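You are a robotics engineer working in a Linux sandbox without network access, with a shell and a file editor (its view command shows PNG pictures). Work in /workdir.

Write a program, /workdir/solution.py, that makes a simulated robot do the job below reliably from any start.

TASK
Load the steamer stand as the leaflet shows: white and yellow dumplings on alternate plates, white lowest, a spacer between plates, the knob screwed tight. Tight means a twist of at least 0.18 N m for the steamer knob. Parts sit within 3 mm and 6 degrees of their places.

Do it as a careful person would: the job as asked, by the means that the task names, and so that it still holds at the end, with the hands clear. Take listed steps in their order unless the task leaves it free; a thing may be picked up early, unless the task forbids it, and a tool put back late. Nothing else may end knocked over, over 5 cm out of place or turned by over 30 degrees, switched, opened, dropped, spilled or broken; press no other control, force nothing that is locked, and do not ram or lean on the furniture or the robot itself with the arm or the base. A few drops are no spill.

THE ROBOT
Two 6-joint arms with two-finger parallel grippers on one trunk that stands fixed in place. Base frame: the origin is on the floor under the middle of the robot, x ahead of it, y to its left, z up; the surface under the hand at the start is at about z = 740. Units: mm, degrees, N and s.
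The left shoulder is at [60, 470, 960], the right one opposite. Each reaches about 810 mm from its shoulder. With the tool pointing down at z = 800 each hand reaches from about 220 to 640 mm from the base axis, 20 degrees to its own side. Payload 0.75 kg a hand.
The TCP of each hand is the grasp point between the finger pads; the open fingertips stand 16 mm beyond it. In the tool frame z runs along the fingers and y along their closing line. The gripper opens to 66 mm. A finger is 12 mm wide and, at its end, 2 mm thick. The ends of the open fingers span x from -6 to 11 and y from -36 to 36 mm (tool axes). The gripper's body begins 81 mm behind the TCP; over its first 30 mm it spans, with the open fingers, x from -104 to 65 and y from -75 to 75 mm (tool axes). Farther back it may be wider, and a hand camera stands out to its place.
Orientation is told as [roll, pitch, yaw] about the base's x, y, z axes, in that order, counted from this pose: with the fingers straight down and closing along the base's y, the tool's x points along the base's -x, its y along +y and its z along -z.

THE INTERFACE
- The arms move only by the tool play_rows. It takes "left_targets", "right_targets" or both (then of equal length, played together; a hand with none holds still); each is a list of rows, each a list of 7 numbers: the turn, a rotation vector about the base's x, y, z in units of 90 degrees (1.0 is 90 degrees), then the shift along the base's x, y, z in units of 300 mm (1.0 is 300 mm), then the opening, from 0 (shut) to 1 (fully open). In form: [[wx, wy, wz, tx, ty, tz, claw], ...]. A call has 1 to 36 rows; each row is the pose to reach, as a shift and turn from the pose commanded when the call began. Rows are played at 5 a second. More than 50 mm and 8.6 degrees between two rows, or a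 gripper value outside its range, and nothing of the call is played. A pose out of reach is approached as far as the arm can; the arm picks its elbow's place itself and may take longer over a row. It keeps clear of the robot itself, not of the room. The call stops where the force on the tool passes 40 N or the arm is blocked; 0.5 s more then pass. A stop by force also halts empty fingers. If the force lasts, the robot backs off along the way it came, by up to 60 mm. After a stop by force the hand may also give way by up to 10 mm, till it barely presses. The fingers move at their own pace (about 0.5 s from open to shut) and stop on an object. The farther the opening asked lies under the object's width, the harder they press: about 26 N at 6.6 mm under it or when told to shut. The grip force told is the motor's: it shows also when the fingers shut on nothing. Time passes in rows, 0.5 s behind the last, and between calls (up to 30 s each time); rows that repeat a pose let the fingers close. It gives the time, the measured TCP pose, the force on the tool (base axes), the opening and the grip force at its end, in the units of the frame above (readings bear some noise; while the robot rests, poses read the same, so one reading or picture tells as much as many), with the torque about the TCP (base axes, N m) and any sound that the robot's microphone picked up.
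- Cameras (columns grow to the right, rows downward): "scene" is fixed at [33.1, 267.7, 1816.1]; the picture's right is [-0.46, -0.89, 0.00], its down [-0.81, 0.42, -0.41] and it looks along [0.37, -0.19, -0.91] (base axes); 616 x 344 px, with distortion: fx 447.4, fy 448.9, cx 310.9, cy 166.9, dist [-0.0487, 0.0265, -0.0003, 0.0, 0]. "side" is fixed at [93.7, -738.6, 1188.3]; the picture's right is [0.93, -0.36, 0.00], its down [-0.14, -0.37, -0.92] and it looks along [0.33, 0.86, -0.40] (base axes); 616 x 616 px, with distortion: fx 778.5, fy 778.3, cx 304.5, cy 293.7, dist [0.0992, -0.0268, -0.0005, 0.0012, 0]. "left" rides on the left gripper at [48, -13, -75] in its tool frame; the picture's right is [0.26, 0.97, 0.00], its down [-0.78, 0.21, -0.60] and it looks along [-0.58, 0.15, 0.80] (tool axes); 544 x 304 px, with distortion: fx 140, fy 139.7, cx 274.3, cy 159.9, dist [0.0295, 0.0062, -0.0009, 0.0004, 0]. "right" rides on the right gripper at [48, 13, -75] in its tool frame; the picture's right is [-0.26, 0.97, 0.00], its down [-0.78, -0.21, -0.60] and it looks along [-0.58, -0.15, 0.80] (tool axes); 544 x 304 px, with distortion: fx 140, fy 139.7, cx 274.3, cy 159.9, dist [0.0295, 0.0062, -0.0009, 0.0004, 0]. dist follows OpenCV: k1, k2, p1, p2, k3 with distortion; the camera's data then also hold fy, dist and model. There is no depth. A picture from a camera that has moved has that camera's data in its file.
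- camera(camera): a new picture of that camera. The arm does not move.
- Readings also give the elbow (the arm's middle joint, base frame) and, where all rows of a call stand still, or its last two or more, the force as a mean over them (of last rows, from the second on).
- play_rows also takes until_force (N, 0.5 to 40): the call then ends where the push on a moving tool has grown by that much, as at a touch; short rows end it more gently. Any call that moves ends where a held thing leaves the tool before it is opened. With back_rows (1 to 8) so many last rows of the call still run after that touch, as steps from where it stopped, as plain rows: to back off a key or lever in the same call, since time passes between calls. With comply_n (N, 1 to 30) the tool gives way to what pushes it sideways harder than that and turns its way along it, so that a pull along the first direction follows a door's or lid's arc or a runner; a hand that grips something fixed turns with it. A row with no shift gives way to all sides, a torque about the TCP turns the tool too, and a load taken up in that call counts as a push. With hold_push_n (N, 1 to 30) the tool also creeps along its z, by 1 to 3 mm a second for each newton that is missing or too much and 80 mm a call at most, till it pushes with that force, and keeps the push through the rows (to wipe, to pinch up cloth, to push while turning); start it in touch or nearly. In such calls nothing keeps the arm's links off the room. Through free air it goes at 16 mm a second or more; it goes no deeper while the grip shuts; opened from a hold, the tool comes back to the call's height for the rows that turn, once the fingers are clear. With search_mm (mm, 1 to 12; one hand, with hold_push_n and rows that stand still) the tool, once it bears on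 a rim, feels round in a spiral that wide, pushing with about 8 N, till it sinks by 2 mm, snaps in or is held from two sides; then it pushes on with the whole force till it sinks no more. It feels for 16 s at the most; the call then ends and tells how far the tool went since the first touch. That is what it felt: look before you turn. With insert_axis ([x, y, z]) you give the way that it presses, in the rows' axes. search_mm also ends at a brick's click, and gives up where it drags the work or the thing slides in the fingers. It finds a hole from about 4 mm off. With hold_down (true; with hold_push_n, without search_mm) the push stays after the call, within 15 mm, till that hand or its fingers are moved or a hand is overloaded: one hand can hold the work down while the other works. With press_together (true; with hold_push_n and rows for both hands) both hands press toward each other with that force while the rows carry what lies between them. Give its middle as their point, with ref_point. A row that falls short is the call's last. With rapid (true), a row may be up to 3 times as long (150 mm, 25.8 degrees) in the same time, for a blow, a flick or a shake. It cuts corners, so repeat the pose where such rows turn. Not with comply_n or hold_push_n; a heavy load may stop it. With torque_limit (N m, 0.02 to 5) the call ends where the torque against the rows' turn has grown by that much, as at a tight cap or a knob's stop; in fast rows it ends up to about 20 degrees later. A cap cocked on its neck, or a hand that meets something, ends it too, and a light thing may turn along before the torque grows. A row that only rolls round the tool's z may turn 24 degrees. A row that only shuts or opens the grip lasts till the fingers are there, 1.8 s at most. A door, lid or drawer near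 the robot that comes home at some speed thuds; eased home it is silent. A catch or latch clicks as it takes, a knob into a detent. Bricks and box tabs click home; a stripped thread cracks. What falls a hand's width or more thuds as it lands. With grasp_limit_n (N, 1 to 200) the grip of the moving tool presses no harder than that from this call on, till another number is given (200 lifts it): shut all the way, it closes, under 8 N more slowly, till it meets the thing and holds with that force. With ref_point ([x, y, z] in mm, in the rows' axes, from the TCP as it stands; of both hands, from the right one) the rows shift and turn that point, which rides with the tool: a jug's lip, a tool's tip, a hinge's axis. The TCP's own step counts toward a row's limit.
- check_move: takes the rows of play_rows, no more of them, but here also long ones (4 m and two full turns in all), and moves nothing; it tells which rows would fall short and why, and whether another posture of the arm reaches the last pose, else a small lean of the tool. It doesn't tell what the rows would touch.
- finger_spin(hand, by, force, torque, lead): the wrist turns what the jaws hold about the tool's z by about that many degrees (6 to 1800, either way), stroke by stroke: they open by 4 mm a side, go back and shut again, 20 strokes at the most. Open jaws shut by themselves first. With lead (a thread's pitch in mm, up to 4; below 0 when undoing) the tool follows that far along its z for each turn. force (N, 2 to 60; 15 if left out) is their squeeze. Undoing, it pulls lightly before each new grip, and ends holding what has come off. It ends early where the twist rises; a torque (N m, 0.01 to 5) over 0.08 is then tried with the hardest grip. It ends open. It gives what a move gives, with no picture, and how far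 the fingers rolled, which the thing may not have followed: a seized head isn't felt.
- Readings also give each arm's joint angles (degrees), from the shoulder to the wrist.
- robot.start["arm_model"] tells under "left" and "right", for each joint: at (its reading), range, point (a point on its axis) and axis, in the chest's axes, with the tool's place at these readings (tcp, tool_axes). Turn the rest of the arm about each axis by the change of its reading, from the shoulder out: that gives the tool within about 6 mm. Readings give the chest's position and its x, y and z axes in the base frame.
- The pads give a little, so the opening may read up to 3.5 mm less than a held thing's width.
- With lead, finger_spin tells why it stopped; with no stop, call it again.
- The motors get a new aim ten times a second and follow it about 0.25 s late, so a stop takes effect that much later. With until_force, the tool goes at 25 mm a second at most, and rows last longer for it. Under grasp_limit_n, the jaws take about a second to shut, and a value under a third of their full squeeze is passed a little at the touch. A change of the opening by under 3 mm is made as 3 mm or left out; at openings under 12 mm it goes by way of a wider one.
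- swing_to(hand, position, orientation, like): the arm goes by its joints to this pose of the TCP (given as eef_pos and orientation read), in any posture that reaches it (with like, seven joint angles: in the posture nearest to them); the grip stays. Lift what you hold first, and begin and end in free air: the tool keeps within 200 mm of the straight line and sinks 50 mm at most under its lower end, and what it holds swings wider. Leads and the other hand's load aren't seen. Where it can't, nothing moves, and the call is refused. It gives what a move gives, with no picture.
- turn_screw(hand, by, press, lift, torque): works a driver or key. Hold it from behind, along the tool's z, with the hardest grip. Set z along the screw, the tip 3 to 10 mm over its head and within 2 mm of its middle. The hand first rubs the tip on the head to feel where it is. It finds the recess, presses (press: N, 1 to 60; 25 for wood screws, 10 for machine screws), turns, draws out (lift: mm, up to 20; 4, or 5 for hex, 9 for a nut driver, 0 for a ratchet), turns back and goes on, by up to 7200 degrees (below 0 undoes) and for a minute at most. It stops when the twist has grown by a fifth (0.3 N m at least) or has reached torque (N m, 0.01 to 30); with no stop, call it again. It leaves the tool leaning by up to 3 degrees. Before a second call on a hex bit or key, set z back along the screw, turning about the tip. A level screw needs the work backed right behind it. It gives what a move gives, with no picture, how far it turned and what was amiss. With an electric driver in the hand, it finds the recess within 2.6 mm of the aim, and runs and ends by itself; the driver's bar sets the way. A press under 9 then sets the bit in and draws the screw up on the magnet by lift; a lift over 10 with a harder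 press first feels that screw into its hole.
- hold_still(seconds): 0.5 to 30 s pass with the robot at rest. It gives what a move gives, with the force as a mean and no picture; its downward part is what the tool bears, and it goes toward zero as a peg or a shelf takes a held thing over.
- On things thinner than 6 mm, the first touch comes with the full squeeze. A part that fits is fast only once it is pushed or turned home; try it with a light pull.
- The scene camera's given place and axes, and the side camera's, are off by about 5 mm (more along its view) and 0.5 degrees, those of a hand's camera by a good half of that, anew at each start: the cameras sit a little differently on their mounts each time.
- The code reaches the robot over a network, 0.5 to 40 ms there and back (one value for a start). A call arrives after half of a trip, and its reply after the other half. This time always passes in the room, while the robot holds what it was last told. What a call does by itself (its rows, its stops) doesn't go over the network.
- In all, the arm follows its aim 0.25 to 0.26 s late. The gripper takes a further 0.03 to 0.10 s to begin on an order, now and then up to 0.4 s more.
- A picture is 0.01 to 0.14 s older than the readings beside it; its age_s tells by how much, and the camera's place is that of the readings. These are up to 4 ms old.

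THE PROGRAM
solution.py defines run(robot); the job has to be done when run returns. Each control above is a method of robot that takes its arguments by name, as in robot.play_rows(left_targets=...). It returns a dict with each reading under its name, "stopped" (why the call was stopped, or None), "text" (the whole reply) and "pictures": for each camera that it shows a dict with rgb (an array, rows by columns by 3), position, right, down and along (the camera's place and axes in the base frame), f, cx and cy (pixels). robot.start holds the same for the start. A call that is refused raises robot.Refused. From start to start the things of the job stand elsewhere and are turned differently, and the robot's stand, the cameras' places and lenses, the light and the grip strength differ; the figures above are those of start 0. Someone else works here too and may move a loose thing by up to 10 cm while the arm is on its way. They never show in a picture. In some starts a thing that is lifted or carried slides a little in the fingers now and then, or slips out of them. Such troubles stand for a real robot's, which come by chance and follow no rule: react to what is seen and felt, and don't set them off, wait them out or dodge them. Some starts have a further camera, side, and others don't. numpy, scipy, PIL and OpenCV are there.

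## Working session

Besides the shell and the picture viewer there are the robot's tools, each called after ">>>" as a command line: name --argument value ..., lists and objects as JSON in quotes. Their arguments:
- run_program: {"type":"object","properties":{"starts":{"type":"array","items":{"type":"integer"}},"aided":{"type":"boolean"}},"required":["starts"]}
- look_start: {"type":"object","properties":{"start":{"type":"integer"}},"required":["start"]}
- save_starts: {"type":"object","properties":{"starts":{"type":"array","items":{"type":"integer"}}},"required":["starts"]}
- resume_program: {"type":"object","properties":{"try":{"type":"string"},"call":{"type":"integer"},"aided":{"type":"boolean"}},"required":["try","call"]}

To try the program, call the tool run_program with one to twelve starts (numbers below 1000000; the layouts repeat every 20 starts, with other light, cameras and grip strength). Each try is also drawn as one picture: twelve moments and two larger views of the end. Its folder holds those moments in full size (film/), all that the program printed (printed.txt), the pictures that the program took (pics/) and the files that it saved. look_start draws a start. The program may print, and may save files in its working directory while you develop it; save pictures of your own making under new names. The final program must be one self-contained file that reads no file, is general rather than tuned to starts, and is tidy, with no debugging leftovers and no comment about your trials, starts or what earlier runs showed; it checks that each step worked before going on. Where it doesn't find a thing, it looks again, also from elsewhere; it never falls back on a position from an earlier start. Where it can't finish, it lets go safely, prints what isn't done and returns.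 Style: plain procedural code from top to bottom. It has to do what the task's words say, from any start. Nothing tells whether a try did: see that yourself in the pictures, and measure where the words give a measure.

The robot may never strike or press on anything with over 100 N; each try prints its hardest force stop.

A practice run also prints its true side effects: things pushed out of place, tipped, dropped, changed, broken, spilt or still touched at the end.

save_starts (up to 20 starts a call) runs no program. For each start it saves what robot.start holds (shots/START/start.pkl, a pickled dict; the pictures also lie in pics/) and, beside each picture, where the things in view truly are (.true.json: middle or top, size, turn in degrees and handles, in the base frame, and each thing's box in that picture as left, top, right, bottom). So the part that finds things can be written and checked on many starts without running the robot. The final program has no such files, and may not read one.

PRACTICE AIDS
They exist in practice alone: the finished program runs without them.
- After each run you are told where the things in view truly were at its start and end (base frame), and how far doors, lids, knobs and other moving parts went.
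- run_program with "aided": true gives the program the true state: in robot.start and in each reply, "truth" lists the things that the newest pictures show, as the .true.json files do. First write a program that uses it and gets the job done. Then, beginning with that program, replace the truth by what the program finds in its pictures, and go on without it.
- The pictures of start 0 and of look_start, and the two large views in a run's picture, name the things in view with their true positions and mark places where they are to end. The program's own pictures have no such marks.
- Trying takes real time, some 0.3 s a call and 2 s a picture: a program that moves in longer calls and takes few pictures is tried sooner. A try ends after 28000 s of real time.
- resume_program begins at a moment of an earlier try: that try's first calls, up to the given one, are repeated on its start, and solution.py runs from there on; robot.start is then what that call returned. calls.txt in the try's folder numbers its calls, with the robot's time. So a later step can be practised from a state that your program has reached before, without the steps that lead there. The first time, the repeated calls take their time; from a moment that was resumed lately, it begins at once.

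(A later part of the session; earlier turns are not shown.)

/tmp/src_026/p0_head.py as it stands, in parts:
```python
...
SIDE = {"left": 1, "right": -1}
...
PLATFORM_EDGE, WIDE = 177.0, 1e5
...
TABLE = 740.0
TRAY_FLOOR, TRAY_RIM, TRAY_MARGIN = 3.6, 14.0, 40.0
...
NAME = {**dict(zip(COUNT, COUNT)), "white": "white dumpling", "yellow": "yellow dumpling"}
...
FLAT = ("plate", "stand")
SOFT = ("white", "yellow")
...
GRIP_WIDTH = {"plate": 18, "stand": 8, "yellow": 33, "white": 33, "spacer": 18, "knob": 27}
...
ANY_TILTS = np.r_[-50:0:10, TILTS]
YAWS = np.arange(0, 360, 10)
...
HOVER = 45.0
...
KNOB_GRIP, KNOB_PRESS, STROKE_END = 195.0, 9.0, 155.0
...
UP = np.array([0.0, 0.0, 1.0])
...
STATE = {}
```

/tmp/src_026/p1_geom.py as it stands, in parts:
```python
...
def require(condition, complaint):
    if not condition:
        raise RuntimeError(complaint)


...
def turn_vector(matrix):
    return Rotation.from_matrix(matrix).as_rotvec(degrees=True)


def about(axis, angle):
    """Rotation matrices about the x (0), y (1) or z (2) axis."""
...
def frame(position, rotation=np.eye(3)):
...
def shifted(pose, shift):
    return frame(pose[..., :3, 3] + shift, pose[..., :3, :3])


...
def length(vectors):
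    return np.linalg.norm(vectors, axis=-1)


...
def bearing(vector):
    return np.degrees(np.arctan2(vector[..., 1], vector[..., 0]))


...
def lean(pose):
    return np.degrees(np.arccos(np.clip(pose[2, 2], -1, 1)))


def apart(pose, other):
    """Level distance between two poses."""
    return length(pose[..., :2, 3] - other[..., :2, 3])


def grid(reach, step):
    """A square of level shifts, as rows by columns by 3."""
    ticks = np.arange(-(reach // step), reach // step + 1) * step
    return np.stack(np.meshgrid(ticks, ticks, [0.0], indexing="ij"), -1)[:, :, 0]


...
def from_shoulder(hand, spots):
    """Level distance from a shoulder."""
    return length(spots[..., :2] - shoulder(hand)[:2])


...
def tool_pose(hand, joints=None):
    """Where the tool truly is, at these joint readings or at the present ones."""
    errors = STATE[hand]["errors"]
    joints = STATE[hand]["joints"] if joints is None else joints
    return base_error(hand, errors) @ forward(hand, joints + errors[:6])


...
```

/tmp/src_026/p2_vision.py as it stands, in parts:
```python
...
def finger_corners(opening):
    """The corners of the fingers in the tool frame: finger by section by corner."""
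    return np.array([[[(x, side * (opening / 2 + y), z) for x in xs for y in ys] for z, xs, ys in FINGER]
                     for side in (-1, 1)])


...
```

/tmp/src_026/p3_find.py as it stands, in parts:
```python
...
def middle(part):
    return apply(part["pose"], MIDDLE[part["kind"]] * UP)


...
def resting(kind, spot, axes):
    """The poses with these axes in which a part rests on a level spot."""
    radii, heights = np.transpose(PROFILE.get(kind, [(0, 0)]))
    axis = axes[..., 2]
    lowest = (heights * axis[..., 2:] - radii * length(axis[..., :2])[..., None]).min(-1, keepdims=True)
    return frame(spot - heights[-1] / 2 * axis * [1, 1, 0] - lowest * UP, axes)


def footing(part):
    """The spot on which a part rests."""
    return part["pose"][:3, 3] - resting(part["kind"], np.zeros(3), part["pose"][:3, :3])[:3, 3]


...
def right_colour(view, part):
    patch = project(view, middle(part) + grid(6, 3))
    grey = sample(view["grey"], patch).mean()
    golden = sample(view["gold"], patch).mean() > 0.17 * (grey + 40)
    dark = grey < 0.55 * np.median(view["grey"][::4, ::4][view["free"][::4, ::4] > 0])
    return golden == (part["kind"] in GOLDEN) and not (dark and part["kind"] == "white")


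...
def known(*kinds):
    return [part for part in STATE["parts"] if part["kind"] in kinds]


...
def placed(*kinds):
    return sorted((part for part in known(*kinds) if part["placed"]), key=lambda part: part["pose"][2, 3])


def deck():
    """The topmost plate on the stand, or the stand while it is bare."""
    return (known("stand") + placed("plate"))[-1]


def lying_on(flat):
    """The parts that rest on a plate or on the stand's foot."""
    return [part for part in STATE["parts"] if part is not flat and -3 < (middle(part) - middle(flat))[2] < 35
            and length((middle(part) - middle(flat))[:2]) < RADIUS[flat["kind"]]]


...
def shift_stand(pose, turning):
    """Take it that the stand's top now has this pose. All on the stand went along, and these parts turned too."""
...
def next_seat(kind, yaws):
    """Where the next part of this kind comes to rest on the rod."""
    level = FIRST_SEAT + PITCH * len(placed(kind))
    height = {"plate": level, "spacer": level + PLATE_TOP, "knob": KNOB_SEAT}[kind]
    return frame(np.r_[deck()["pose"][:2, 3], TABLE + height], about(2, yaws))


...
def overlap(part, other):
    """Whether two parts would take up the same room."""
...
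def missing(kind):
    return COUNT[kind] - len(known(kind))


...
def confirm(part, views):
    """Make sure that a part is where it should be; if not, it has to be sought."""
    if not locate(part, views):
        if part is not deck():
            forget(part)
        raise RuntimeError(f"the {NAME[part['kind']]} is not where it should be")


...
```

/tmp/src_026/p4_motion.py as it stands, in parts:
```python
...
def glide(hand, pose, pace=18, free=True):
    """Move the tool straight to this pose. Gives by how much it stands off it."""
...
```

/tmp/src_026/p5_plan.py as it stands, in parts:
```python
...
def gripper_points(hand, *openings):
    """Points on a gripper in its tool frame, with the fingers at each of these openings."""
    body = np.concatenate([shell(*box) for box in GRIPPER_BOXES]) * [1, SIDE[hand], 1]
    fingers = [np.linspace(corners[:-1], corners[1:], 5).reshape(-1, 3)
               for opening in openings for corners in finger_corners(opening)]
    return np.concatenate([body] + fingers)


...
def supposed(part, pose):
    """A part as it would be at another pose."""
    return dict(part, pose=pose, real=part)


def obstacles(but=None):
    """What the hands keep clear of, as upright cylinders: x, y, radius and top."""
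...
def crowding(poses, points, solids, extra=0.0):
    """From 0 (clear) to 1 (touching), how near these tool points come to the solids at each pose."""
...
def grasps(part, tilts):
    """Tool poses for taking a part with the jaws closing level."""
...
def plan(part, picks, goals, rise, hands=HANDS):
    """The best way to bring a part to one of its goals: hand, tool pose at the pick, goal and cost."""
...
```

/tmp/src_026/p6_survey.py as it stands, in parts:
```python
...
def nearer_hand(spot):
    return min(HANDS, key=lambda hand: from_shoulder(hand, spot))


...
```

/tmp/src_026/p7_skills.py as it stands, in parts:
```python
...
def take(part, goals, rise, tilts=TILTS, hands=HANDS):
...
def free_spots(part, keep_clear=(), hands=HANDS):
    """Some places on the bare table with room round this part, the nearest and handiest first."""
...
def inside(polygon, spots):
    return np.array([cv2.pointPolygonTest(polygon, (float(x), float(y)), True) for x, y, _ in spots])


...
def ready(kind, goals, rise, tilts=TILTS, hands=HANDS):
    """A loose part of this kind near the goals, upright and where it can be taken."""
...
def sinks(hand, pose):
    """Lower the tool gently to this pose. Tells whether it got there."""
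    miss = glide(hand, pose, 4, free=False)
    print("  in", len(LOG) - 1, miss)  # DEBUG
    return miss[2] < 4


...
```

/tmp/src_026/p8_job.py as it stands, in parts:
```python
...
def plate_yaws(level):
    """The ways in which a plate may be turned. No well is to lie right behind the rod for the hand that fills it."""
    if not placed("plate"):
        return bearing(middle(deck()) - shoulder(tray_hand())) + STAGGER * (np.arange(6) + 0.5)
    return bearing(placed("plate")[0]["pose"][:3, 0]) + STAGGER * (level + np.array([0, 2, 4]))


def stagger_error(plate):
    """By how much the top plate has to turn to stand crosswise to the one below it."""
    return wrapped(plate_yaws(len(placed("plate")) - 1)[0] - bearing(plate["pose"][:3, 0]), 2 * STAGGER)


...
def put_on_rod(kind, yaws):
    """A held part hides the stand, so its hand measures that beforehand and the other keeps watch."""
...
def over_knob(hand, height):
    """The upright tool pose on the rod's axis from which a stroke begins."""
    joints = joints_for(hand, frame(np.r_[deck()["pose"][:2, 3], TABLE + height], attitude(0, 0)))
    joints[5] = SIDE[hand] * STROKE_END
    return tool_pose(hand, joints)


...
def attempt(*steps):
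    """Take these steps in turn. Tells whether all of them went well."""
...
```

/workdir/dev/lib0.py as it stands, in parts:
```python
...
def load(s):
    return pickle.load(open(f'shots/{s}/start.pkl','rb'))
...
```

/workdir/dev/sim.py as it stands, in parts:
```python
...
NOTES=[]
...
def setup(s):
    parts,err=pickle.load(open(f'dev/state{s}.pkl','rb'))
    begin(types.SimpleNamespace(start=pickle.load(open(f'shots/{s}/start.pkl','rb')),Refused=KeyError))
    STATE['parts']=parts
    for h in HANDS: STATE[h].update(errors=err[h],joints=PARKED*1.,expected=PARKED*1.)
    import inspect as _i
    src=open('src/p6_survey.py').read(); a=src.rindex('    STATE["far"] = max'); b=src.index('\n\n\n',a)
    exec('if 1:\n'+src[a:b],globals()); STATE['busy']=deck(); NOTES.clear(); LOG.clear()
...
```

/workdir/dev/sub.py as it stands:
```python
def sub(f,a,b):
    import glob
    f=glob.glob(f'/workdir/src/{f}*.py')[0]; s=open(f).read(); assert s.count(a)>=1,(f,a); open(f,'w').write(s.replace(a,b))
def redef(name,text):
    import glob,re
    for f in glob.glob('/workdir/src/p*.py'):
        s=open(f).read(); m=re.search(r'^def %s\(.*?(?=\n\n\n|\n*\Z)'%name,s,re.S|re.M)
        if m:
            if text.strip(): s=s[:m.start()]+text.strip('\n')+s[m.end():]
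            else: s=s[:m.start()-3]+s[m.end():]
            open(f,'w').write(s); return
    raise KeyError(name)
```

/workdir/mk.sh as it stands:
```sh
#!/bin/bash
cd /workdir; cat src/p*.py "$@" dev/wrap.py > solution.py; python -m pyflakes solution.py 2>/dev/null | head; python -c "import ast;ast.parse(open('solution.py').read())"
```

```bash
cd /workdir && awk '/locate 477/,/take plate/' runs/026_start53/trace.txt | grep -v "gauge\|width" | cut -c1-130
```

```text
  locate 477 right white [ 462.12 -359.54  743.15] [-0.42 -0.36] yaw -0.0 score 0.84 share 0.87 
  locate 477 right white [ 405.72 -349.62  742.66] [-1.08 -0.08] yaw 0.0 score 0.81 share 0.79 
  find white (405,-350,753)0.81 (405,-349,754)0.75L6 (406,-350,757)0.74L3
  examine 485 white 3 [ 389.29 -362.57  732.3 ] 743.6 [ 388.78 -361.19  749.2 ] lean 39 head -126 best 1.08 up 0.93 score 0.35
== take white 486 right head 90 tilt 30
  locate 489 right white [ 462.73 -360.11  743.46] [ 0.6  -0.58] yaw -0.0 score 0.88 share 0.95 
  locate 499 right plate [449.15 -97.44 833.35] [-0.34 -0.25] yaw -58.1 score 0.37 share 0.82 
  set down [0.77 0.23 2.35]
  locate 507 right plate [449.66 -97.33 833.22] [0.5  0.11] yaw -55.2 score 0.80 share 0.91 
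  locate 507 right white [465.63 -57.94 836.76] [-2.34  0.49] yaw -16.4 score 0.95 share 1.00 
  off by [-2.34  0.49]
== take white 508 right head 70 tilt 30
  locate 511 right white [465.64 -57.91 836.76] [0.01 0.03] yaw -16.4 score 0.94 share 1.00 
  locate 521 right plate [449.47 -97.22 833.2 ] [-0.19  0.11] yaw -55.5 score 0.43 share 0.88 
  set down [ 0.19  0.73 -0.02]
  locate 527 right plate [449.86 -97.72 833.48] [ 0.39 -0.5 ] yaw -54.6 score 0.82 share 0.92 
  locate 527 right white [466.65 -57.86 836.77] [-1.11  0.77] yaw -19.4 score 0.95 share 1.00 
  off by [-1.11  0.77]
Mishap: no hand gets at the white dumpling.
  locate 538 right yellow [ 518.87 -373.22  743.54] [-0.18 -0.19] yaw 0.0 score 0.94 share 0.93 
  locate 538 right white [ 406.78 -349.61  743.21] [1.05 0.02] yaw 0.0 score 0.81 share 0.72 
  locate 538 right white [ 387.52 -359.07  739.12] [-6.11 -4.51] yaw -119.2 score 0.35 share 0.51 lean 39
  find white (404,-349,754)0.73L9 (540,-324,757)0.72 (541,-324,756)0.71
  examine 546 white 4 [ 542.99 -325.67  740.24] 743.6 [ 542.9  -324.15  755.84] lean 0 head 72 best 1.72 up 1.72 score 0.77
== take white 547 right head 60 tilt 20
  locate 548 right white [ 543.15 -324.06  742.89] [0.25 0.09] yaw -0.0 score 0.91 share 0.94 
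  locate 556 right plate [449.55 -97.29 833.21] [-0.3   0.43] yaw -54.8 score 0.86 share 0.93 
  set down [-0.01  0.4  -0.12]
  locate 562 right plate [449.67 -97.21 833.45] [0.11 0.08] yaw -54.7 score 0.86 share 0.93 
  locate 562 right white [ 474.3  -132.74  836.76] [-0.24 -0.46] yaw 9.9 score 0.95 share 1.00 
  off by [-0.24 -0.46]
== take white 563 right head 120 tilt 20
  locate 564 right white [ 405.58 -349.87  743.17] [-1.19 -0.26] yaw 0.0 score 0.90 share 1.00 
  locate 573 right plate [449.54 -97.42 833.2 ] [-0.12 -0.21] yaw -54.5 score 0.92 share 0.97 
  set down [-0.7   1.33  0.41]
  locate 579 right plate [449.53 -97.47 833.21] [-0.02 -0.05] yaw -54.4 score 0.97 share 0.97 
  locate 579 right white [ 404.73 -102.47  836.77] [-2.01 -0.78] yaw -9.7 score 0.93 share 1.00 
  off by [-2.01 -0.78]
== take white 580 right head 110 tilt 20
  locate 583 right white [ 404.6  -102.29  836.76] [-0.13  0.18] yaw -9.7 score 0.94 share 1.00 
  locate 596 right plate [449.75 -97.13 833.22] [0.22 0.33] yaw -53.1 score 0.93 share 1.00 
  set down [0.94 1.01 0.57]
  locate 603 right plate [449.87 -97.04 833.32] [0.12 0.09] yaw -53.0 score 0.93 share 0.97 
  locate 603 right white [ 404.77 -103.53  836.76] [-2.43 -1.21] yaw -8.6 score 0.93 share 0.94 
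  off by [-2.43 -1.21]
== take white 604 right head 110 tilt 20
  locate 607 right white [ 404.81 -103.35  836.76] [0.04 0.18] yaw -8.6 score 0.93 share 1.00 
  locate 621 right plate [449.85 -97.15 833.25] [-0.02 -0.1 ] yaw -52.6 score 0.91 share 1.00 
  set down [-0.63  0.58  2.44]
  locate 630 right plate [449.61 -96.92 833.29] [-0.24  0.23] yaw -52.0 score 0.97 share 0.99 
  locate 630 right white [ 403.77 -104.68  836.76] [-3.26 -1.75] yaw -9.0 score 0.91 share 0.91 
  off by [-3.26 -1.75]
== take white 631 right head 110 tilt 20
  locate 634 right white [ 403.91 -104.62  836.75] [0.14 0.06] yaw -9.0 score 0.92 share 0.91 
  locate 645 right plate [449.78 -96.92 833.12] [0.17 0.  ] yaw -48.1 score 0.89 share 0.97 
  set down [0.05 1.49 4.21]
  locate 651 right plate [449.99 -96.81 833.13] [0.22 0.11] yaw -48.2 score 0.96 share 0.99 
  locate 651 right white [ 404.75 -106.14  836.75] [-3.15 -0.53] yaw -6.2 score 0.94 share 0.97 
  off by [-3.15 -0.53]
== take white 652 right head 80 tilt 20
  locate 655 right white [ 404.96 -106.13  836.76] [0.2  0.01] yaw -6.2 score 0.92 share 0.91 
  locate 663 right plate [449.88 -96.62 833.19] [-0.11  0.19] yaw -48.2 score 0.96 share 0.99 
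  set down [-0.01  0.17  0.41]
  locate 672 right plate [449.96 -96.74 833.46] [ 0.08 -0.12] yaw -48.0 score 0.93 share 0.97 
  locate 672 right white [ 406.56 -105.52  836.76] [-1.34  0.18] yaw -9.8 score 0.94 share 1.00 
  off by [-1.34  0.18]
Mishap: the dumpling does not stay in the middle of its well.
  locate 688 right plate [449.58 -96.74 833.21] [-0.38 -0.  ] yaw -48.1 score 0.95 share 0.85 
  locate 688 right white [ 405.99 -105.44  836.41] [-0.18 -0.01] yaw -9.9 score 0.90 share 0.76 
  locate 688 right white [464.43 -56.85 836.94] [ 2.68 -1.62] yaw -12.9 score 0.53 share 0.38 
stagger -8.722149551108089
== take plate 689 right head 10 tilt 30
```

```bash
cd /workdir && grep -h "examine" runs/02[56]_*/trace.txt | sed 's/.*examine [0-9]* //' | awk '{print $1, $NF}' | sort -k2 -n | head -12 | tr '\n' ';'; python - <<'E'
import sys; sys.path.insert(0,'dev')
from sub import sub, redef
# side walls
sub('p0','''TRAY_FLOOR, TRAY_RIM, TRAY_MARGIN''','''CLUTTER_GAP, CLUTTER_TOP = 30.0, 90.0  # room left for whatever stands to either side of the parts
TRAY_FLOOR, TRAY_RIM, TRAY_MARGIN''')
sub('p5','''    if "tray" in STATE:
        corners''','''    if "table" in STATE:
        for side in SIDE.values():
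            edge = max(*side * STATE["table"][:, 0, 1], *(side * middle(part)[1] + 30 for part in STATE["parts"]))
            solids.append((0, side * WIDE, WIDE - edge - CLUTTER_GAP, TABLE + CLUTTER_TOP))
        corners''')
# locate keeps the turn of round parts
sub('p3','''    if found["score"] + 0.3 * found["share"] < 0.53 or kind in SOFT and not right_colour(views[0], found):
        return False
''','''    faint = found["score"] + 0.3 * found["share"] < 0.53 or kind in FLAT and found["share"] < 0.45
    if faint or kind in SOFT and not right_colour(views[0], found):
        return False
''')
sub('p3','''    if part is deck():
        shift_stand(found["pose"], lying_on(deck()))
''','''    if kind != "plate":
        # A round part shows no turn about its own axis.
        found["pose"][:3, :3] = found["pose"][:3, :3] @ about(2, bearing(before[:3, 0] @ found["pose"][:3, :3]))
    if part is deck():
        shift_stand(found["pose"], lying_on(deck()))
''')
sub('p7','''    for _ in range(3):
        hand, grasp = plan(part''','''    for _ in range(4):
        hand, grasp = plan(part''')
sub('p7','''        if apart(before, part["pose"]) < 5:
            break
''','''        if apart(before, part["pose"]) < 5 and length(turn_vector(part["pose"][:3, :3] @ before[:3, :3].T)) < 10:
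            break
    else:
        raise RuntimeError(f"the {NAME[kind]} cannot be made out")
''')
sub('p7','''    require(sinks(hand, place), f"the {part['kind']} does not reach its seat")
''','''    if not sinks(hand, place):
        # From a little above its seat a part slides home by itself.
        require(glide(hand, shifted(place, -2 * UP), 4, free=False)[2] < 11, f"the {part['kind']} does not reach its seat")
''')
sub('p7','''    spots = (np.r_[middle(part)[:2], TABLE] + grid(400, 10)).reshape(-1, 3)
    radius''','''    spots = (np.r_[STATE["table"].mean((0, 1)), TABLE] + grid(750, 10)).reshape(-1, 3)
    spots = spots[inside(STATE["table"], spots) > 0]
    radius''')
sub('p7','''    spots, chosen = spots[room > 12][np.argsort(costs[room > 12])], []
''','''    roomy = room > np.clip(room.max() - 5, 0, 12)
    spots, chosen = spots[roomy][np.argsort(costs[roomy])], []
''')
sub('p8','''        confirm(deck(), [view])
        place = over_knob(hand, KNOB_GRIP)
''','''        confirm(deck(), [view])
        require(abs(stagger_error(deck())) < 4.5, "the top plate has turned")
        place = over_knob(hand, KNOB_GRIP)
''')
E
sed -n '196,258p' src/p3*.py; cat dev/sim.py
```

```text
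yellow -0.00;white 0.35;white 0.53;knob 0.59;knob 0.60;knob 0.63;white 0.75;knob 0.76;white 0.76;white 0.76;white 0.77;white 0.77;def shift_stand(pose, turning):
    """Take it that the stand's top now has this pose. All on the stand went along, and these parts turned too."""
    top = deck()
    before, after = [frame(p[:3, 3] * [1, 1, 0], about(2, bearing(p[:3, 0]))) for p in (top["pose"], pose)]
    for part in STATE["parts"]:
        if any(part is other for other in [top, *turning]):
            part["pose"] = after @ np.linalg.inv(before) @ part["pose"]
        elif part["placed"] or part["kind"] == "stand":
            part["pose"] = shifted(part["pose"], (after - before)[:3, 3])


def next_seat(kind, yaws):
    """Where the next part of this kind comes to rest on the rod."""
    level = FIRST_SEAT + PITCH * len(placed(kind))
    height = {"plate": level, "spacer": level + PLATE_TOP, "knob": KNOB_SEAT}[kind]
    return frame(np.r_[deck()["pose"][:2, 3], TABLE + height], about(2, yaws))


def well_seats(well):
    return frame(apply(deck()["pose"], well + WELL_FLOOR * UP), about(2, YAWS))


def in_well(part, well, tolerance):
    return length((part["pose"] - well_seats(well)[0])[:3, 3]) < tolerance and lean(part["pose"]) < 20


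def overlap(part, other):
    """Whether two parts would take up the same room."""
    small, large = sorted((part, other), key=lambda one: RADIUS[one["kind"]])
    if large["kind"] in FLAT and small["kind"] not in FLAT:
        sunk = middle(small)[2] < middle(large)[2] - 2.5
        return length((middle(small) - middle(large))[:2]) < (RADIUS[large["kind"]] - 8 if sunk else 15)
    return length(middle(part) - middle(other)) < 0.65 * (RADIUS[part["kind"]] + RADIUS[other["kind"]])


def find(views, kind, strayed=False):
    """Add missing parts of this kind, as far as two or more views agree on them.

    A part that has strayed is also sought on top of the others.
    """
    covers = [part for part in STATE["parts"] if not (strayed and part["kind"] in FLAT)]
    floors = [TABLE, TABLE + 14, deck()["pose"][2, 3] + 9] if strayed else [TABLE]
    candidates = [part for view in views for floor in floors for part in detect(masked(view, covers), kind, floor)]
    tried, fits = [], []
    for part in sorted(candidates, key=lambda part: -part["score"]):
        if any(length(middle(part) - middle(other)) < 5 for other in tried + fits):
            continue
        tried.append(part)
        chosen = best_views(views, part, 4)
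        if len(chosen) > 1:
            axes = ways_to_rest(kind, bearing(part["pose"][:3, 0]))[:1 if kind in SOFT else None]
            spots = footing(part) + np.outer([0, -6, 6] if strayed else [0], part["sight"] / part["sight"][2])
            poses = [pose for spot in spots for pose in resting(kind, spot, axes)]
            fits.append(best_fit(chosen, kind, poses, 8, strayed))
            if strayed:
                fits[-1]["score"] += 0.002 * min(inside(STATE["table"], [middle(part)])[0], 0)
    fits.sort(key=lambda part: -part["score"])
    print("  find", kind, ' '.join('(%d,%d,%d)%.2f%s'%(*middle(p),p['score'],('L%d' % lean(p['pose']))*int(lean(p['pose'])>3)) for p in fits[:missing(kind)+2]))  # DEBUG
    for part in fits:
        if missing(kind) and part["score"] > 0.45 and not any(overlap(part, other) for other in STATE["parts"]):
            STATE["parts"].append({"kind": kind, "pose": straightened(part), "placed": False,
                                   "doubtful": "table" in STATE})

"""kinematic dry run of the whole job"""
import sys,io,contextlib,time,traceback
exec(open('dev/off.py').read())
NOTES=[]
def play(hand,path,**o):
    arm=STATE[hand]; LOG.append(0)
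    if joint_margin(path).min()<-3.5: NOTES.append('limit@%d %s'%(len(LOG),path[joint_margin(path).argmin()].round()))
    part=arm['holds'] or STATE.get('busy')
    c=crowding(tool_pose(hand,path),gripper_points(hand,max(arm['opening'],GRIP_WIDTH[part['kind']])),obstacles(part)[:9].tolist() and np.delete(obstacles(part),[5,6,7,8],0))
    if c.max()>.95: NOTES.append('touch@%d %s %s'%(len(LOG),part['kind'],tool_pose(hand,path[c.argmax()])[:3,3].round()))
    arm.update(expected=path[-1],joints=path[-1],borne=arm['load'],width=arm['opening'] or GRIP_WIDTH[part['kind']])
    if arm['holds']: part['pose']=tool_pose(hand)@arm['grip']
    return {hand+'_ft_torque':np.zeros(3)}
look=lambda hand:{'hand':hand}
locate=lambda *a:True
gauge=watch_stand=lambda *a:None
plate_depth=lambda h:0
best_fit=lambda *a:{'score':0}
brass_shows=lambda *a:True
tighten_knob=lambda:None
def setup(s):
    parts,err=pickle.load(open(f'dev/state{s}.pkl','rb'))
    begin(types.SimpleNamespace(start=pickle.load(open(f'shots/{s}/start.pkl','rb')),Refused=KeyError))
    STATE['parts']=parts
    for h in HANDS: STATE[h].update(errors=err[h],joints=PARKED*1.,expected=PARKED*1.)
    import inspect as _i
    src=open('src/p6_survey.py').read(); a=src.rindex('    STATE["far"] = max'); b=src.index('\n\n\n',a)
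    exec('if 1:\n'+src[a:b],globals()); STATE['busy']=deck(); NOTES.clear(); LOG.clear()
if __name__=='__main__':
  for s in map(int,sys.argv[1:]):
    setup(s); buf=io.StringIO(); t=time.time(); p0=middle(deck())
    with contextlib.redirect_stdout(buf): ok=attempt(load_steamer)
    T=[l.split() for l in buf.getvalue().splitlines() if l.startswith('== take')]
    print(s,ok,p0[:2].round(),middle(deck())[:2].round(),'R%d'%length((middle(deck())-shoulder('right'))[:2]),' '.join((l[2][:2].upper() if l[4]=='left' else l[2][:2])+l[-1] for l in T),'t%d'%(time.time()-t),NOTES[:4],[l for l in buf.getvalue().splitlines() if l.startswith('Mis')],flush=True)
```

```bash
cd /workdir && python - <<'E'
import sys; sys.path.insert(0,'dev')
from sub import sub, redef
sub('p6','if found["score"] < 0.35:','if found["score"] < 0.43:')
sub('p3','''        if missing(kind) and part["score"] > 0.45 and not any(overlap(part, other) for other in STATE["parts"]):
''','''        possible = footing(part)[2] > TABLE - 6 and not any(overlap(part, other) for other in STATE["parts"])
        if missing(kind) and part["score"] > 0.45 and possible:
''')
sub('p0','ATTEMPTS = 6','ATTEMPTS = 9')
E
./mk.sh; (python dev/sim.py 0 1 2 3 4 5 6 7 8 9 > /tmp/s1.txt 2>&1 &) ; python dev/sim.py 10 11 12 13 14 15 16 17 18 19 > /tmp/s2.txt 2>&1; sleep 10; cat /tmp/s1.txt /tmp/s2.txt | cut -c1-330
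```

```text
0 True [385.  61.] [380.  36.] R598 ST47 PL47 SP47 WH37 wh30 wh30 PL47 SP47 ye47 ye42 ye30 PL37 sp37 wh42 wh37 wh30 PL30 ye47 ye30 ye37 KN0 t14 [] []
1 True [463.  19.] [413. -66.] R536 KN47 st47 PL47 SP47 wh37 wh30 wh30 PL47 sp20 ye37 ye20 ye20 PL47 sp30 wh30 wh30 wh30 PL47 ye30 ye30 ye20 kn0 t8 [] []
2 True [512.   1.] [402. -54.] R538 kn30 SP37 st47 PL47 SP47 wh37 wh30 wh30 PL47 SP37 ye42 ye20 ye20 PL37 SP47 wh30 wh30 wh20 PL42 ye42 ye20 ye20 kn0 t7 [] []
3 True [406.  -3.] [416. -68.] R537 st47 PL47 SP47 wh37 wh30 wh30 PL47 sp20 ye37 ye30 ye20 PL47 sp30 wh37 wh30 wh30 PL47 ye42 ye20 ye20 kn0 t9 [] []
4 True [451. -58.] [431. -78.] R539 st47 PL47 sp47 wh47 wh30 wh30 PL47 sp20 ye42 ye20 ye30 PL47 sp30 wh37 wh30 wh30 PL47 ye42 ye20 ye20 kn0 t10 [] []
5 True [524.  25.] [434. -80.] R539 kn20 st47 PL47 sp47 wh30 wh30 wh10 PL47 sp30 ye42 ye20 ye20 PL47 SP47 wh37 wh30 wh20 PL47 ye42 ye20 ye20 kn0 t7 [] []
6 True [549. -43.] [449. -98.] R538 kn30 SP37 st47 PL47 sp47 wh30 wh30 wh20 PL47 sp20 ye42 ye30 ye20 PL47 SP47 wh30 wh20 wh10 PL47 ye30 ye20 ye30 KN20 kn0 t7 [] []
7 True [498.  16.] [403. -54.] R539 SP20 kn20 st47 PL47 SP47 wh37 wh30 wh30 PL47 SP37 ye37 ye30 ye20 PL42 SP42 wh30 wh30 wh20 PL47 ye42 ye20 ye20 kn0 t8 [] []
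8 True [527. -33.] [427. -83.] R533 kn30 sp20 SP20 st47 PL47 sp47 wh42 wh20 wh20 PL47 sp20 ye42 ye30 ye20 PL47 SP47 wh30 wh20 wh10 PL47 ye37 ye30 ye30 kn42 kn0 t7 [] []
9 True [418. -37.] [428. -77.] R537 kn30 st47 PL47 sp47 wh42 wh30 wh30 PL47 sp20 ye47 ye20 ye20 PL47 sp30 wh30 wh30 wh30 PL47 ye37 ye30 ye20 kn0 t7 [] []
10 False [571.  61.] [396.  51.] R619 kn30 SP30 sp30 ST47 PL47 SP47 wh47 wh37 wh30 PL47 SP30 ye42 ye42 ye30 PL37 sp30 wh42 wh47 wh30 PL30 ye47 ye42 ye42 t13 [] ['Mishap: no hand gets at the knob.']
11 True [ 508. -148.] [448. -98.] R537 sp30 st47 pl47 sp47 wh47 wh30 wh30 PL47 sp30 ye42 ye30 ye20 PL47 sp10 wh37 wh30 wh30 PL47 ye37 ye30 ye20 kn0 t9 [] []
12 True [474.  28.] [424. -77.] R536 st47 PL47 sp47 wh37 wh30 wh10 PL47 sp20 ye42 ye30 ye20 PL47 sp30 wh30 wh30 wh10 PL47 ye30 ye20 ye30 kn0 t9 [] []
13 True [531. -53.] [451. -98.] R540 kn37 sp20 st47 PL47 sp47 wh47 wh30 wh30 PL47 sp20 ye42 ye30 ye20 PL47 sp30 wh30 wh20 wh30 PL47 ye30 ye30 ye20 KN20 kn0 t9 [] []
14 True [428. -44.] [423. -74.] R537 st47 PL47 sp47 wh47 wh30 wh30 PL47 sp20 ye42 ye20 ye20 PL47 sp30 wh37 wh30 wh30 PL47 ye42 ye20 ye20 kn0 t9 [] []
15 True [555.  31.] [410. -59.] R539 KN20 SP30 sp30 st47 PL47 sp47 wh37 wh20 wh20 PL47 SP37 ye37 ye20 ye37 PL42 SP37 wh20 wh30 wh10 PL42 ye30 ye30 ye20 kn37 kn0 t9 [] []
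16 True [421.  25.] [376.  35.] R595 SP20 ST47 PL47 SP47 WH37 wh30 wh30 PL47 SP47 ye47 ye30 ye30 PL37 sp10 wh37 wh37 wh30 PL30 ye47 ye47 ye30 KN0 t10 [] []
17 True [565. -18.] [405. -43.] R549 kn20 SP20 SP30 sp30 st47 PL47 sp47 wh37 wh30 wh20 PL47 SP37 ye37 ye37 ye42 PL47 SP37 wh20 wh10 wh20 PL42 ye37 ye30 ye37 kn0 t7 [] []
18 True [485. -35.] [440. -85.] R540 sp20 st47 PL47 sp47 wh42 wh30 wh10 PL47 sp20 ye42 ye30 ye20 PL47 sp20 wh30 wh30 wh30 PL47 ye42 ye20 ye20 kn0 t7 [] []
19 True [514.  43.] [339.   8.] R553 KN30 SP20 SP37 sp30 ST47 PL47 SP47 WH42 wh0 wh30 PL47 sp30 ye30 ye20 ye20 PL37 sp30 wh30 wh30 wh30 PL30 ye42 ye30 ye20 KN0 t10 [] []
```

```bash
cd /workdir && cat > dev/j2.py <<'E'
import sys; sys.argv=sys.argv[:1]+sys.argv[1:]
S=int(sys.argv[1]); sys.argv=sys.argv[:1]
exec(open('dev/sim.py').read())
setup(S); print([(p['kind'][:2],*middle(p)[:2].round().astype(int).tolist()) for p in STATE['parts'] if p['kind'] not in SOFT], STATE['tray'].round())
buf=io.StringIO()
with contextlib.redirect_stdout(buf): ok=attempt(load_steamer)
k=known('knob')[0]; print(middle(k),middle(deck()))
for sp in free_spots(k,hands=['left']):
    there=supposed(k,frame(sp))
    print(sp,from_shoulder('left',sp).round(),plan(there,grasps(there,np.zeros(1)),next_seat('knob',YAWS),18,['left'])[3],plan(k,grasps(k,ANY_TILTS),resting('knob',sp,about(2,YAWS)),HOVER)[::3])
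E
python dev/j2.py 10
```

```text
[('pl', 413, 279), ('pl', 603, 246), ('pl', 409, 481), ('pl', 589, 485), ('st', 571, 61), ('kn', 386, -39), ('sp', 439, 126), ('sp', 366, 99), ('sp', 337, 165)] [[ 430. -262.]
 [ 680. -306.]
 [ 714. -113.]
 [ 464.  -69.]]
[ 388.06 -102.05  766.  ] [396.12  50.88 889.3 ]
[ 368.06 -102.05  740.  ] 650.0 inf ('right', np.float64(0.30009009795639824))
[478.06 177.95 740.  ] 510.0 1.5766931221861868 (None, inf)
[368.06 197.95 740.  ] 411.0 1.3636615463166393 (None, inf)
[428.06 197.95 740.  ] 458.0 1.392695830674914 (None, inf)
[ 398.06 -102.05  740.  ] 664.0 inf ('right', np.float64(0.3446325977228907))
[498.06 207.95 740.  ] 510.0 1.5623401513540385 (None, inf)
[388.06 237.95 740.  ] 402.0 1.3748335108714087 (None, inf)
[518.06 137.95 740.  ] 566.0 2.697005708151936 (None, inf)
```

```bash
cd /workdir && python - <<'E'
import sys; sys.path.insert(0,'dev')
from sub import sub, redef
sub('p8','''def start_knob():
    """Set the knob on the rod and turn it until its thread holds against a light pull."""
    hand = nearer_hand(middle(deck()))
    arm, goals, upright = STATE[hand], next_seat("knob", YAWS), np.zeros(1)
    knob = ready("knob", goals, 18, upright, [hand])
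    take(knob, goals, 18, upright, [hand])
''','''def knob_way():
    """Goals, rise, tilts and hands for the knob: the nearer hand has to hold it from straight above."""
    return next_seat("knob", YAWS), 18, np.zeros(1), [nearer_hand(middle(deck()))]


def start_knob():
    """Set the knob on the rod and turn it until its thread holds against a light pull."""
    knob = ready("knob", *knob_way())
    hand = take(knob, *knob_way())
    arm = STATE[hand]
''')
sub('p8','''        if len(placed("plate")) == level:
            put_on_rod("plate", plate_yaws(level))
''','''        if len(placed("plate")) == level:
            if level:
                # Once the stack is tall, no hand may get past it to fetch the knob.
                ready("knob", *knob_way())
            put_on_rod("plate", plate_yaws(level))
''')
E
cat > dev/sim3.py <<'E'
"""dry runs with jittered layouts and calibrations"""
import sys
A=sys.argv[1:]; sys.argv=sys.argv[:1]
exec(open('dev/sim.py').read())
search=examine=lambda *a:None
for seed in map(int,A):
    rng=np.random.default_rng(seed); s=seed%20
    parts,err=pickle.load(open(f'dev/state{s}.pkl','rb'))
    err=pickle.load(open(f'dev/state{rng.integers(20)}.pkl','rb'))[1]
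    d=np.r_[rng.normal(0,5,2),0]
    for p in parts: p['pose']=shifted(p['pose'],d)
    pickle.dump((parts,err),open(f'dev/state_{seed}.pkl','wb')); setup(f'_{seed}'); import os; os.remove(f'dev/state_{seed}.pkl')
    buf=io.StringIO(); t=time.time()
    with contextlib.redirect_stdout(buf):
        for k in range(3):
            ok=attempt(withdraw,tidy_up,load_steamer)
            if ok: break
    T=[l.split() for l in buf.getvalue().splitlines() if l.startswith('== take')]
    print(seed,ok,k,len(T),'t%d'%(time.time()-t),NOTES[:2],[l for l in buf.getvalue().splitlines() if l.startswith('Mis')],flush=True)
E
(python dev/sim3.py $(seq 100 2 158) > /tmp/s1.txt 2>&1 &) ; python dev/sim3.py $(seq 101 2 159) > /tmp/s2.txt 2>&1; sleep 30; cat /tmp/s1.txt /tmp/s2.txt | grep -vc "True 0 .*\[\] \[\]"; cat /tmp/s1.txt /tmp/s2.txt | wc -l;  cat /tmp/s1.txt /tmp/s2.txt | grep -v "True 0 .*\[\] \[\]" | cut -c1-250; python dev/sim.py 10
```

```text
12
12
Traceback (most recent call last):
  File "/workdir/dev/sim3.py", line 12, in <module>
    pickle.dump((parts,err),open(f'dev/state_{seed}.pkl','wb')); setup(f'_{seed}'); import os; os.remove(f'dev/state_{seed}.pkl')
                                                                 ~~~~~^^^^^^^^^^^^
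  File "<string>", line 23, in setup
FileNotFoundError: [Errno 2] No such file or directory: 'shots/_100/start.pkl'
Traceback (most recent call last):
  File "/workdir/dev/sim3.py", line 12, in <module>
    pickle.dump((parts,err),open(f'dev/state_{seed}.pkl','wb')); setup(f'_{seed}'); import os; os.remove(f'dev/state_{seed}.pkl')
                                                                 ~~~~~^^^^^^^^^^^^
  File "<string>", line 23, in setup
FileNotFoundError: [Errno 2] No such file or directory: 'shots/_101/start.pkl'
10 True [571.  61.] [396.  51.] R619 kn30 SP30 sp30 ST47 PL47 SP47 wh47 wh37 wh30 KN42 PL47 SP30 ye42 ye42 ye30 PL37 sp37 wh42 wh47 wh30 PL30 ye47 ye42 ye42 KN0 t8 [] []
```

```bash
cd /workdir && rm -f dev/state__*.pkl dev/state_*.pkl; sed -i "s#open(f'shots/{s}/start.pkl'#open('shots/0/start.pkl'#" dev/sim.py; (python dev/sim3.py $(seq 100 2 178) > /tmp/s1.txt 2>&1 &) ; python dev/sim3.py $(seq 101 2 179) > /tmp/s2.txt 2>&1; sleep 30; cat /tmp/s1.txt /tmp/s2.txt | wc -l;  cat /tmp/s1.txt /tmp/s2.txt | grep -v "True 0 .*\[\] \[\]" | cut -c1-250
```

```text
80
110 True 0 25 t7 ['touch@101 white [392.  93. 831.]', 'touch@102 white [392.  93. 809.]'] []
130 True 0 25 t9 ['touch@107 white [397.  93. 831.]', 'touch@108 white [397.  93. 809.]'] []
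150 True 0 25 t12 ['touch@103 white [396.  94. 831.]', 'touch@104 white [396.  94. 809.]'] []
170 True 0 25 t10 ['touch@105 white [401.  98. 847.]', 'touch@106 white [401.  98. 809.]'] []
```

```bash
cd /workdir && cat > dev/j3.py <<'E'
import sys
src=open('dev/sim3.py').read().replace("search=examine=lambda *a:None","""search=examine=lambda *a:None
_play=play
def play(hand,path,**o):
    n=len(NOTES); arm=STATE[hand]; part=arm['holds'] or STATE.get('busy'); r=_play(hand,path,**o)
    if len(NOTES)>n:
        P=tool_pose(hand); pts=gripper_points(hand,max(arm['opening'],GRIP_WIDTH[part['kind']])); S=obstacles(part)
        c=[crowding([P],pts,S[i:i+1])[0] for i in range(len(S))]; i=np.argmax(c); j=np.argmax([crowding([P],p[None],S[i:i+1])[0] for p in pts])
        print(NOTES[-1],hand,arm['opening'],S[i],c[i],pts[j],bearing(P[:3,2]),lean(P),file=sys.stderr)
    return r
""")
exec(src)
E
python dev/j3.py 110
```

```text
110 True 0 25 t9 ['touch@101 white [392.  93. 831.]', 'touch@102 white [392.  93. 809.]'] []touch@101 white [392.  93. 831.] right 0.0 [396.8   52.07   4.   904.81] 1.0 [ 27.75  41.75 -49.75] 19.999999999266002 143.00000000020614
touch@102 white [392.  93. 809.] right 0.0 [396.8   52.07   4.   904.81] 1.0 [ 27.75  41.75 -49.75] 19.999999999266027 143.00000000020614
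touch@103 white [392.  93. 789.] right 0.0 [396.8   52.07   4.   904.81] 1.0 [ 27.75  41.75 -49.75] 19.999999999266016 143.00000000020614
touch@104 white [392.  93. 779.] right 0.0 [396.8   52.07   4.   904.81] 1.0 [ 27.75  41.75 -49.75] 19.99999999926603 143.00000000020614
touch@105 white [392.  93. 776.] right 36.0 [396.8   52.07   4.   904.81] 1.0 [ 27.5  43.5 -52.5] 19.99999999926603 143.00000000020614
touch@106 white [392.  93. 799.] right 36.0 [396.8   52.07   4.   904.81] 1.0 [ 27.5  43.5 -52.5] 19.999999999266045 143.00000000020614
touch@107 white [392.  93. 835.] right 36.0 [     0.      0. 100000.    740.] 0.0 [ -20.   75. -103.] 19.99999999926603 143.00000000020614
```

```bash
cd /workdir && sed -n '52,57p' src/p2*.py && python - <<'E'
import sys; sys.path.insert(0,'dev')
from sub import sub, redef
sub('p5','int((b - a) / 9) + 2','int((b - a) / 7) + 2')
sub('p5','''    fingers = [np.linspace(corners[:-1], corners[1:], 5).reshape(-1, 3)
               for opening in openings for corners in finger_corners(opening)]
    return np.concatenate([body] + fingers)
''','''    corners = np.concatenate([finger_corners(opening) for opening in openings])
    edges = np.linspace(corners[:, :-1], corners[:, 1:], 4, endpoint=False)
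    faces = np.linspace(edges[..., [0, 1, 3], :], edges[..., [1, 3, 2], :], 5)
    return np.concatenate([body, np.unique(faces.reshape(-1, 3), axis=0)])
''')
E
python - <<'E'
exec(open('dev/off.py').read())
print(finger_corners(30)[0,2], gripper_points('left',42,39).shape)
E
```

```text
def finger_corners(opening):
    """The corners of the fingers in the tool frame: finger by section by corner."""
    return np.array([[[(x, side * (opening / 2 + y), z) for x in xs for y in ys] for z, xs, ys in FINGER]
                     for side in (-1, 1)])


[[-23. -17. -38.]
 [-23. -37. -38.]
 [ 22. -17. -38.]
 [ 22. -37. -38.]] (3044, 3)
```

```bash
cd /workdir && (python dev/sim3.py $(seq 100 2 158) > /tmp/s1.txt 2>&1 &) ; python dev/sim3.py $(seq 101 2 159) > /tmp/s2.txt 2>&1; sleep 40; cat /tmp/s1.txt /tmp/s2.txt | wc -l;  cat /tmp/s1.txt /tmp/s2.txt | grep -v "True 0 .*\[\] \[\]" | cut -c1-250; cat /tmp/s1.txt /tmp/s2.txt | awk '{printf "%s:%s/%s ", $1,$4,$5}'; python dev/sim.py 10
```

```text
60
100:21/t14 102:24/t16 104:21/t16 106:24/t14 108:25/t14 110:27/t14 112:21/t10 114:21/t9 116:22/t13 118:22/t11 120:21/t11 122:23/t10 124:21/t9 126:24/t11 128:25/t10 130:27/t11 132:21/t11 134:21/t9 136:22/t19 138:22/t11 140:20/t11 142:23/t10 144:21/t13 146:24/t11 148:25/t10 150:27/t11 152:21/t10 154:21/t10 156:22/t13 158:22/t11 101:22/t15 103:21/t11 105:22/t14 107:24/t16 109:22/t14 111:22/t12 113:24/t11 115:25/t9 117:25/t10 119:24/t12 121:22/t10 123:21/t9 125:21/t10 127:23/t9 129:22/t12 131:22/t9 133:24/t10 135:25/t10 137:25/t9 139:25/t15 141:22/t12 143:21/t10 145:22/t10 147:23/t12 149:22/t14 151:22/t8 153:24/t10 155:25/t9 157:25/t10 159:25/t15 10 True [571.  61.] [396.  51.] R619 kn30 SP30 SP37 ST47 PL47 SP47 wh47 wh37 wh30 KN42 PL47 SP30 ye42 ye42 ye30 PL37 sp37 wh42 wh47 wh30 PL30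 ye47 ye42 ye42 KN0 t13 [] []
```

```bash
cd /workdir && ./mk.sh
```

```text
(no output)
```

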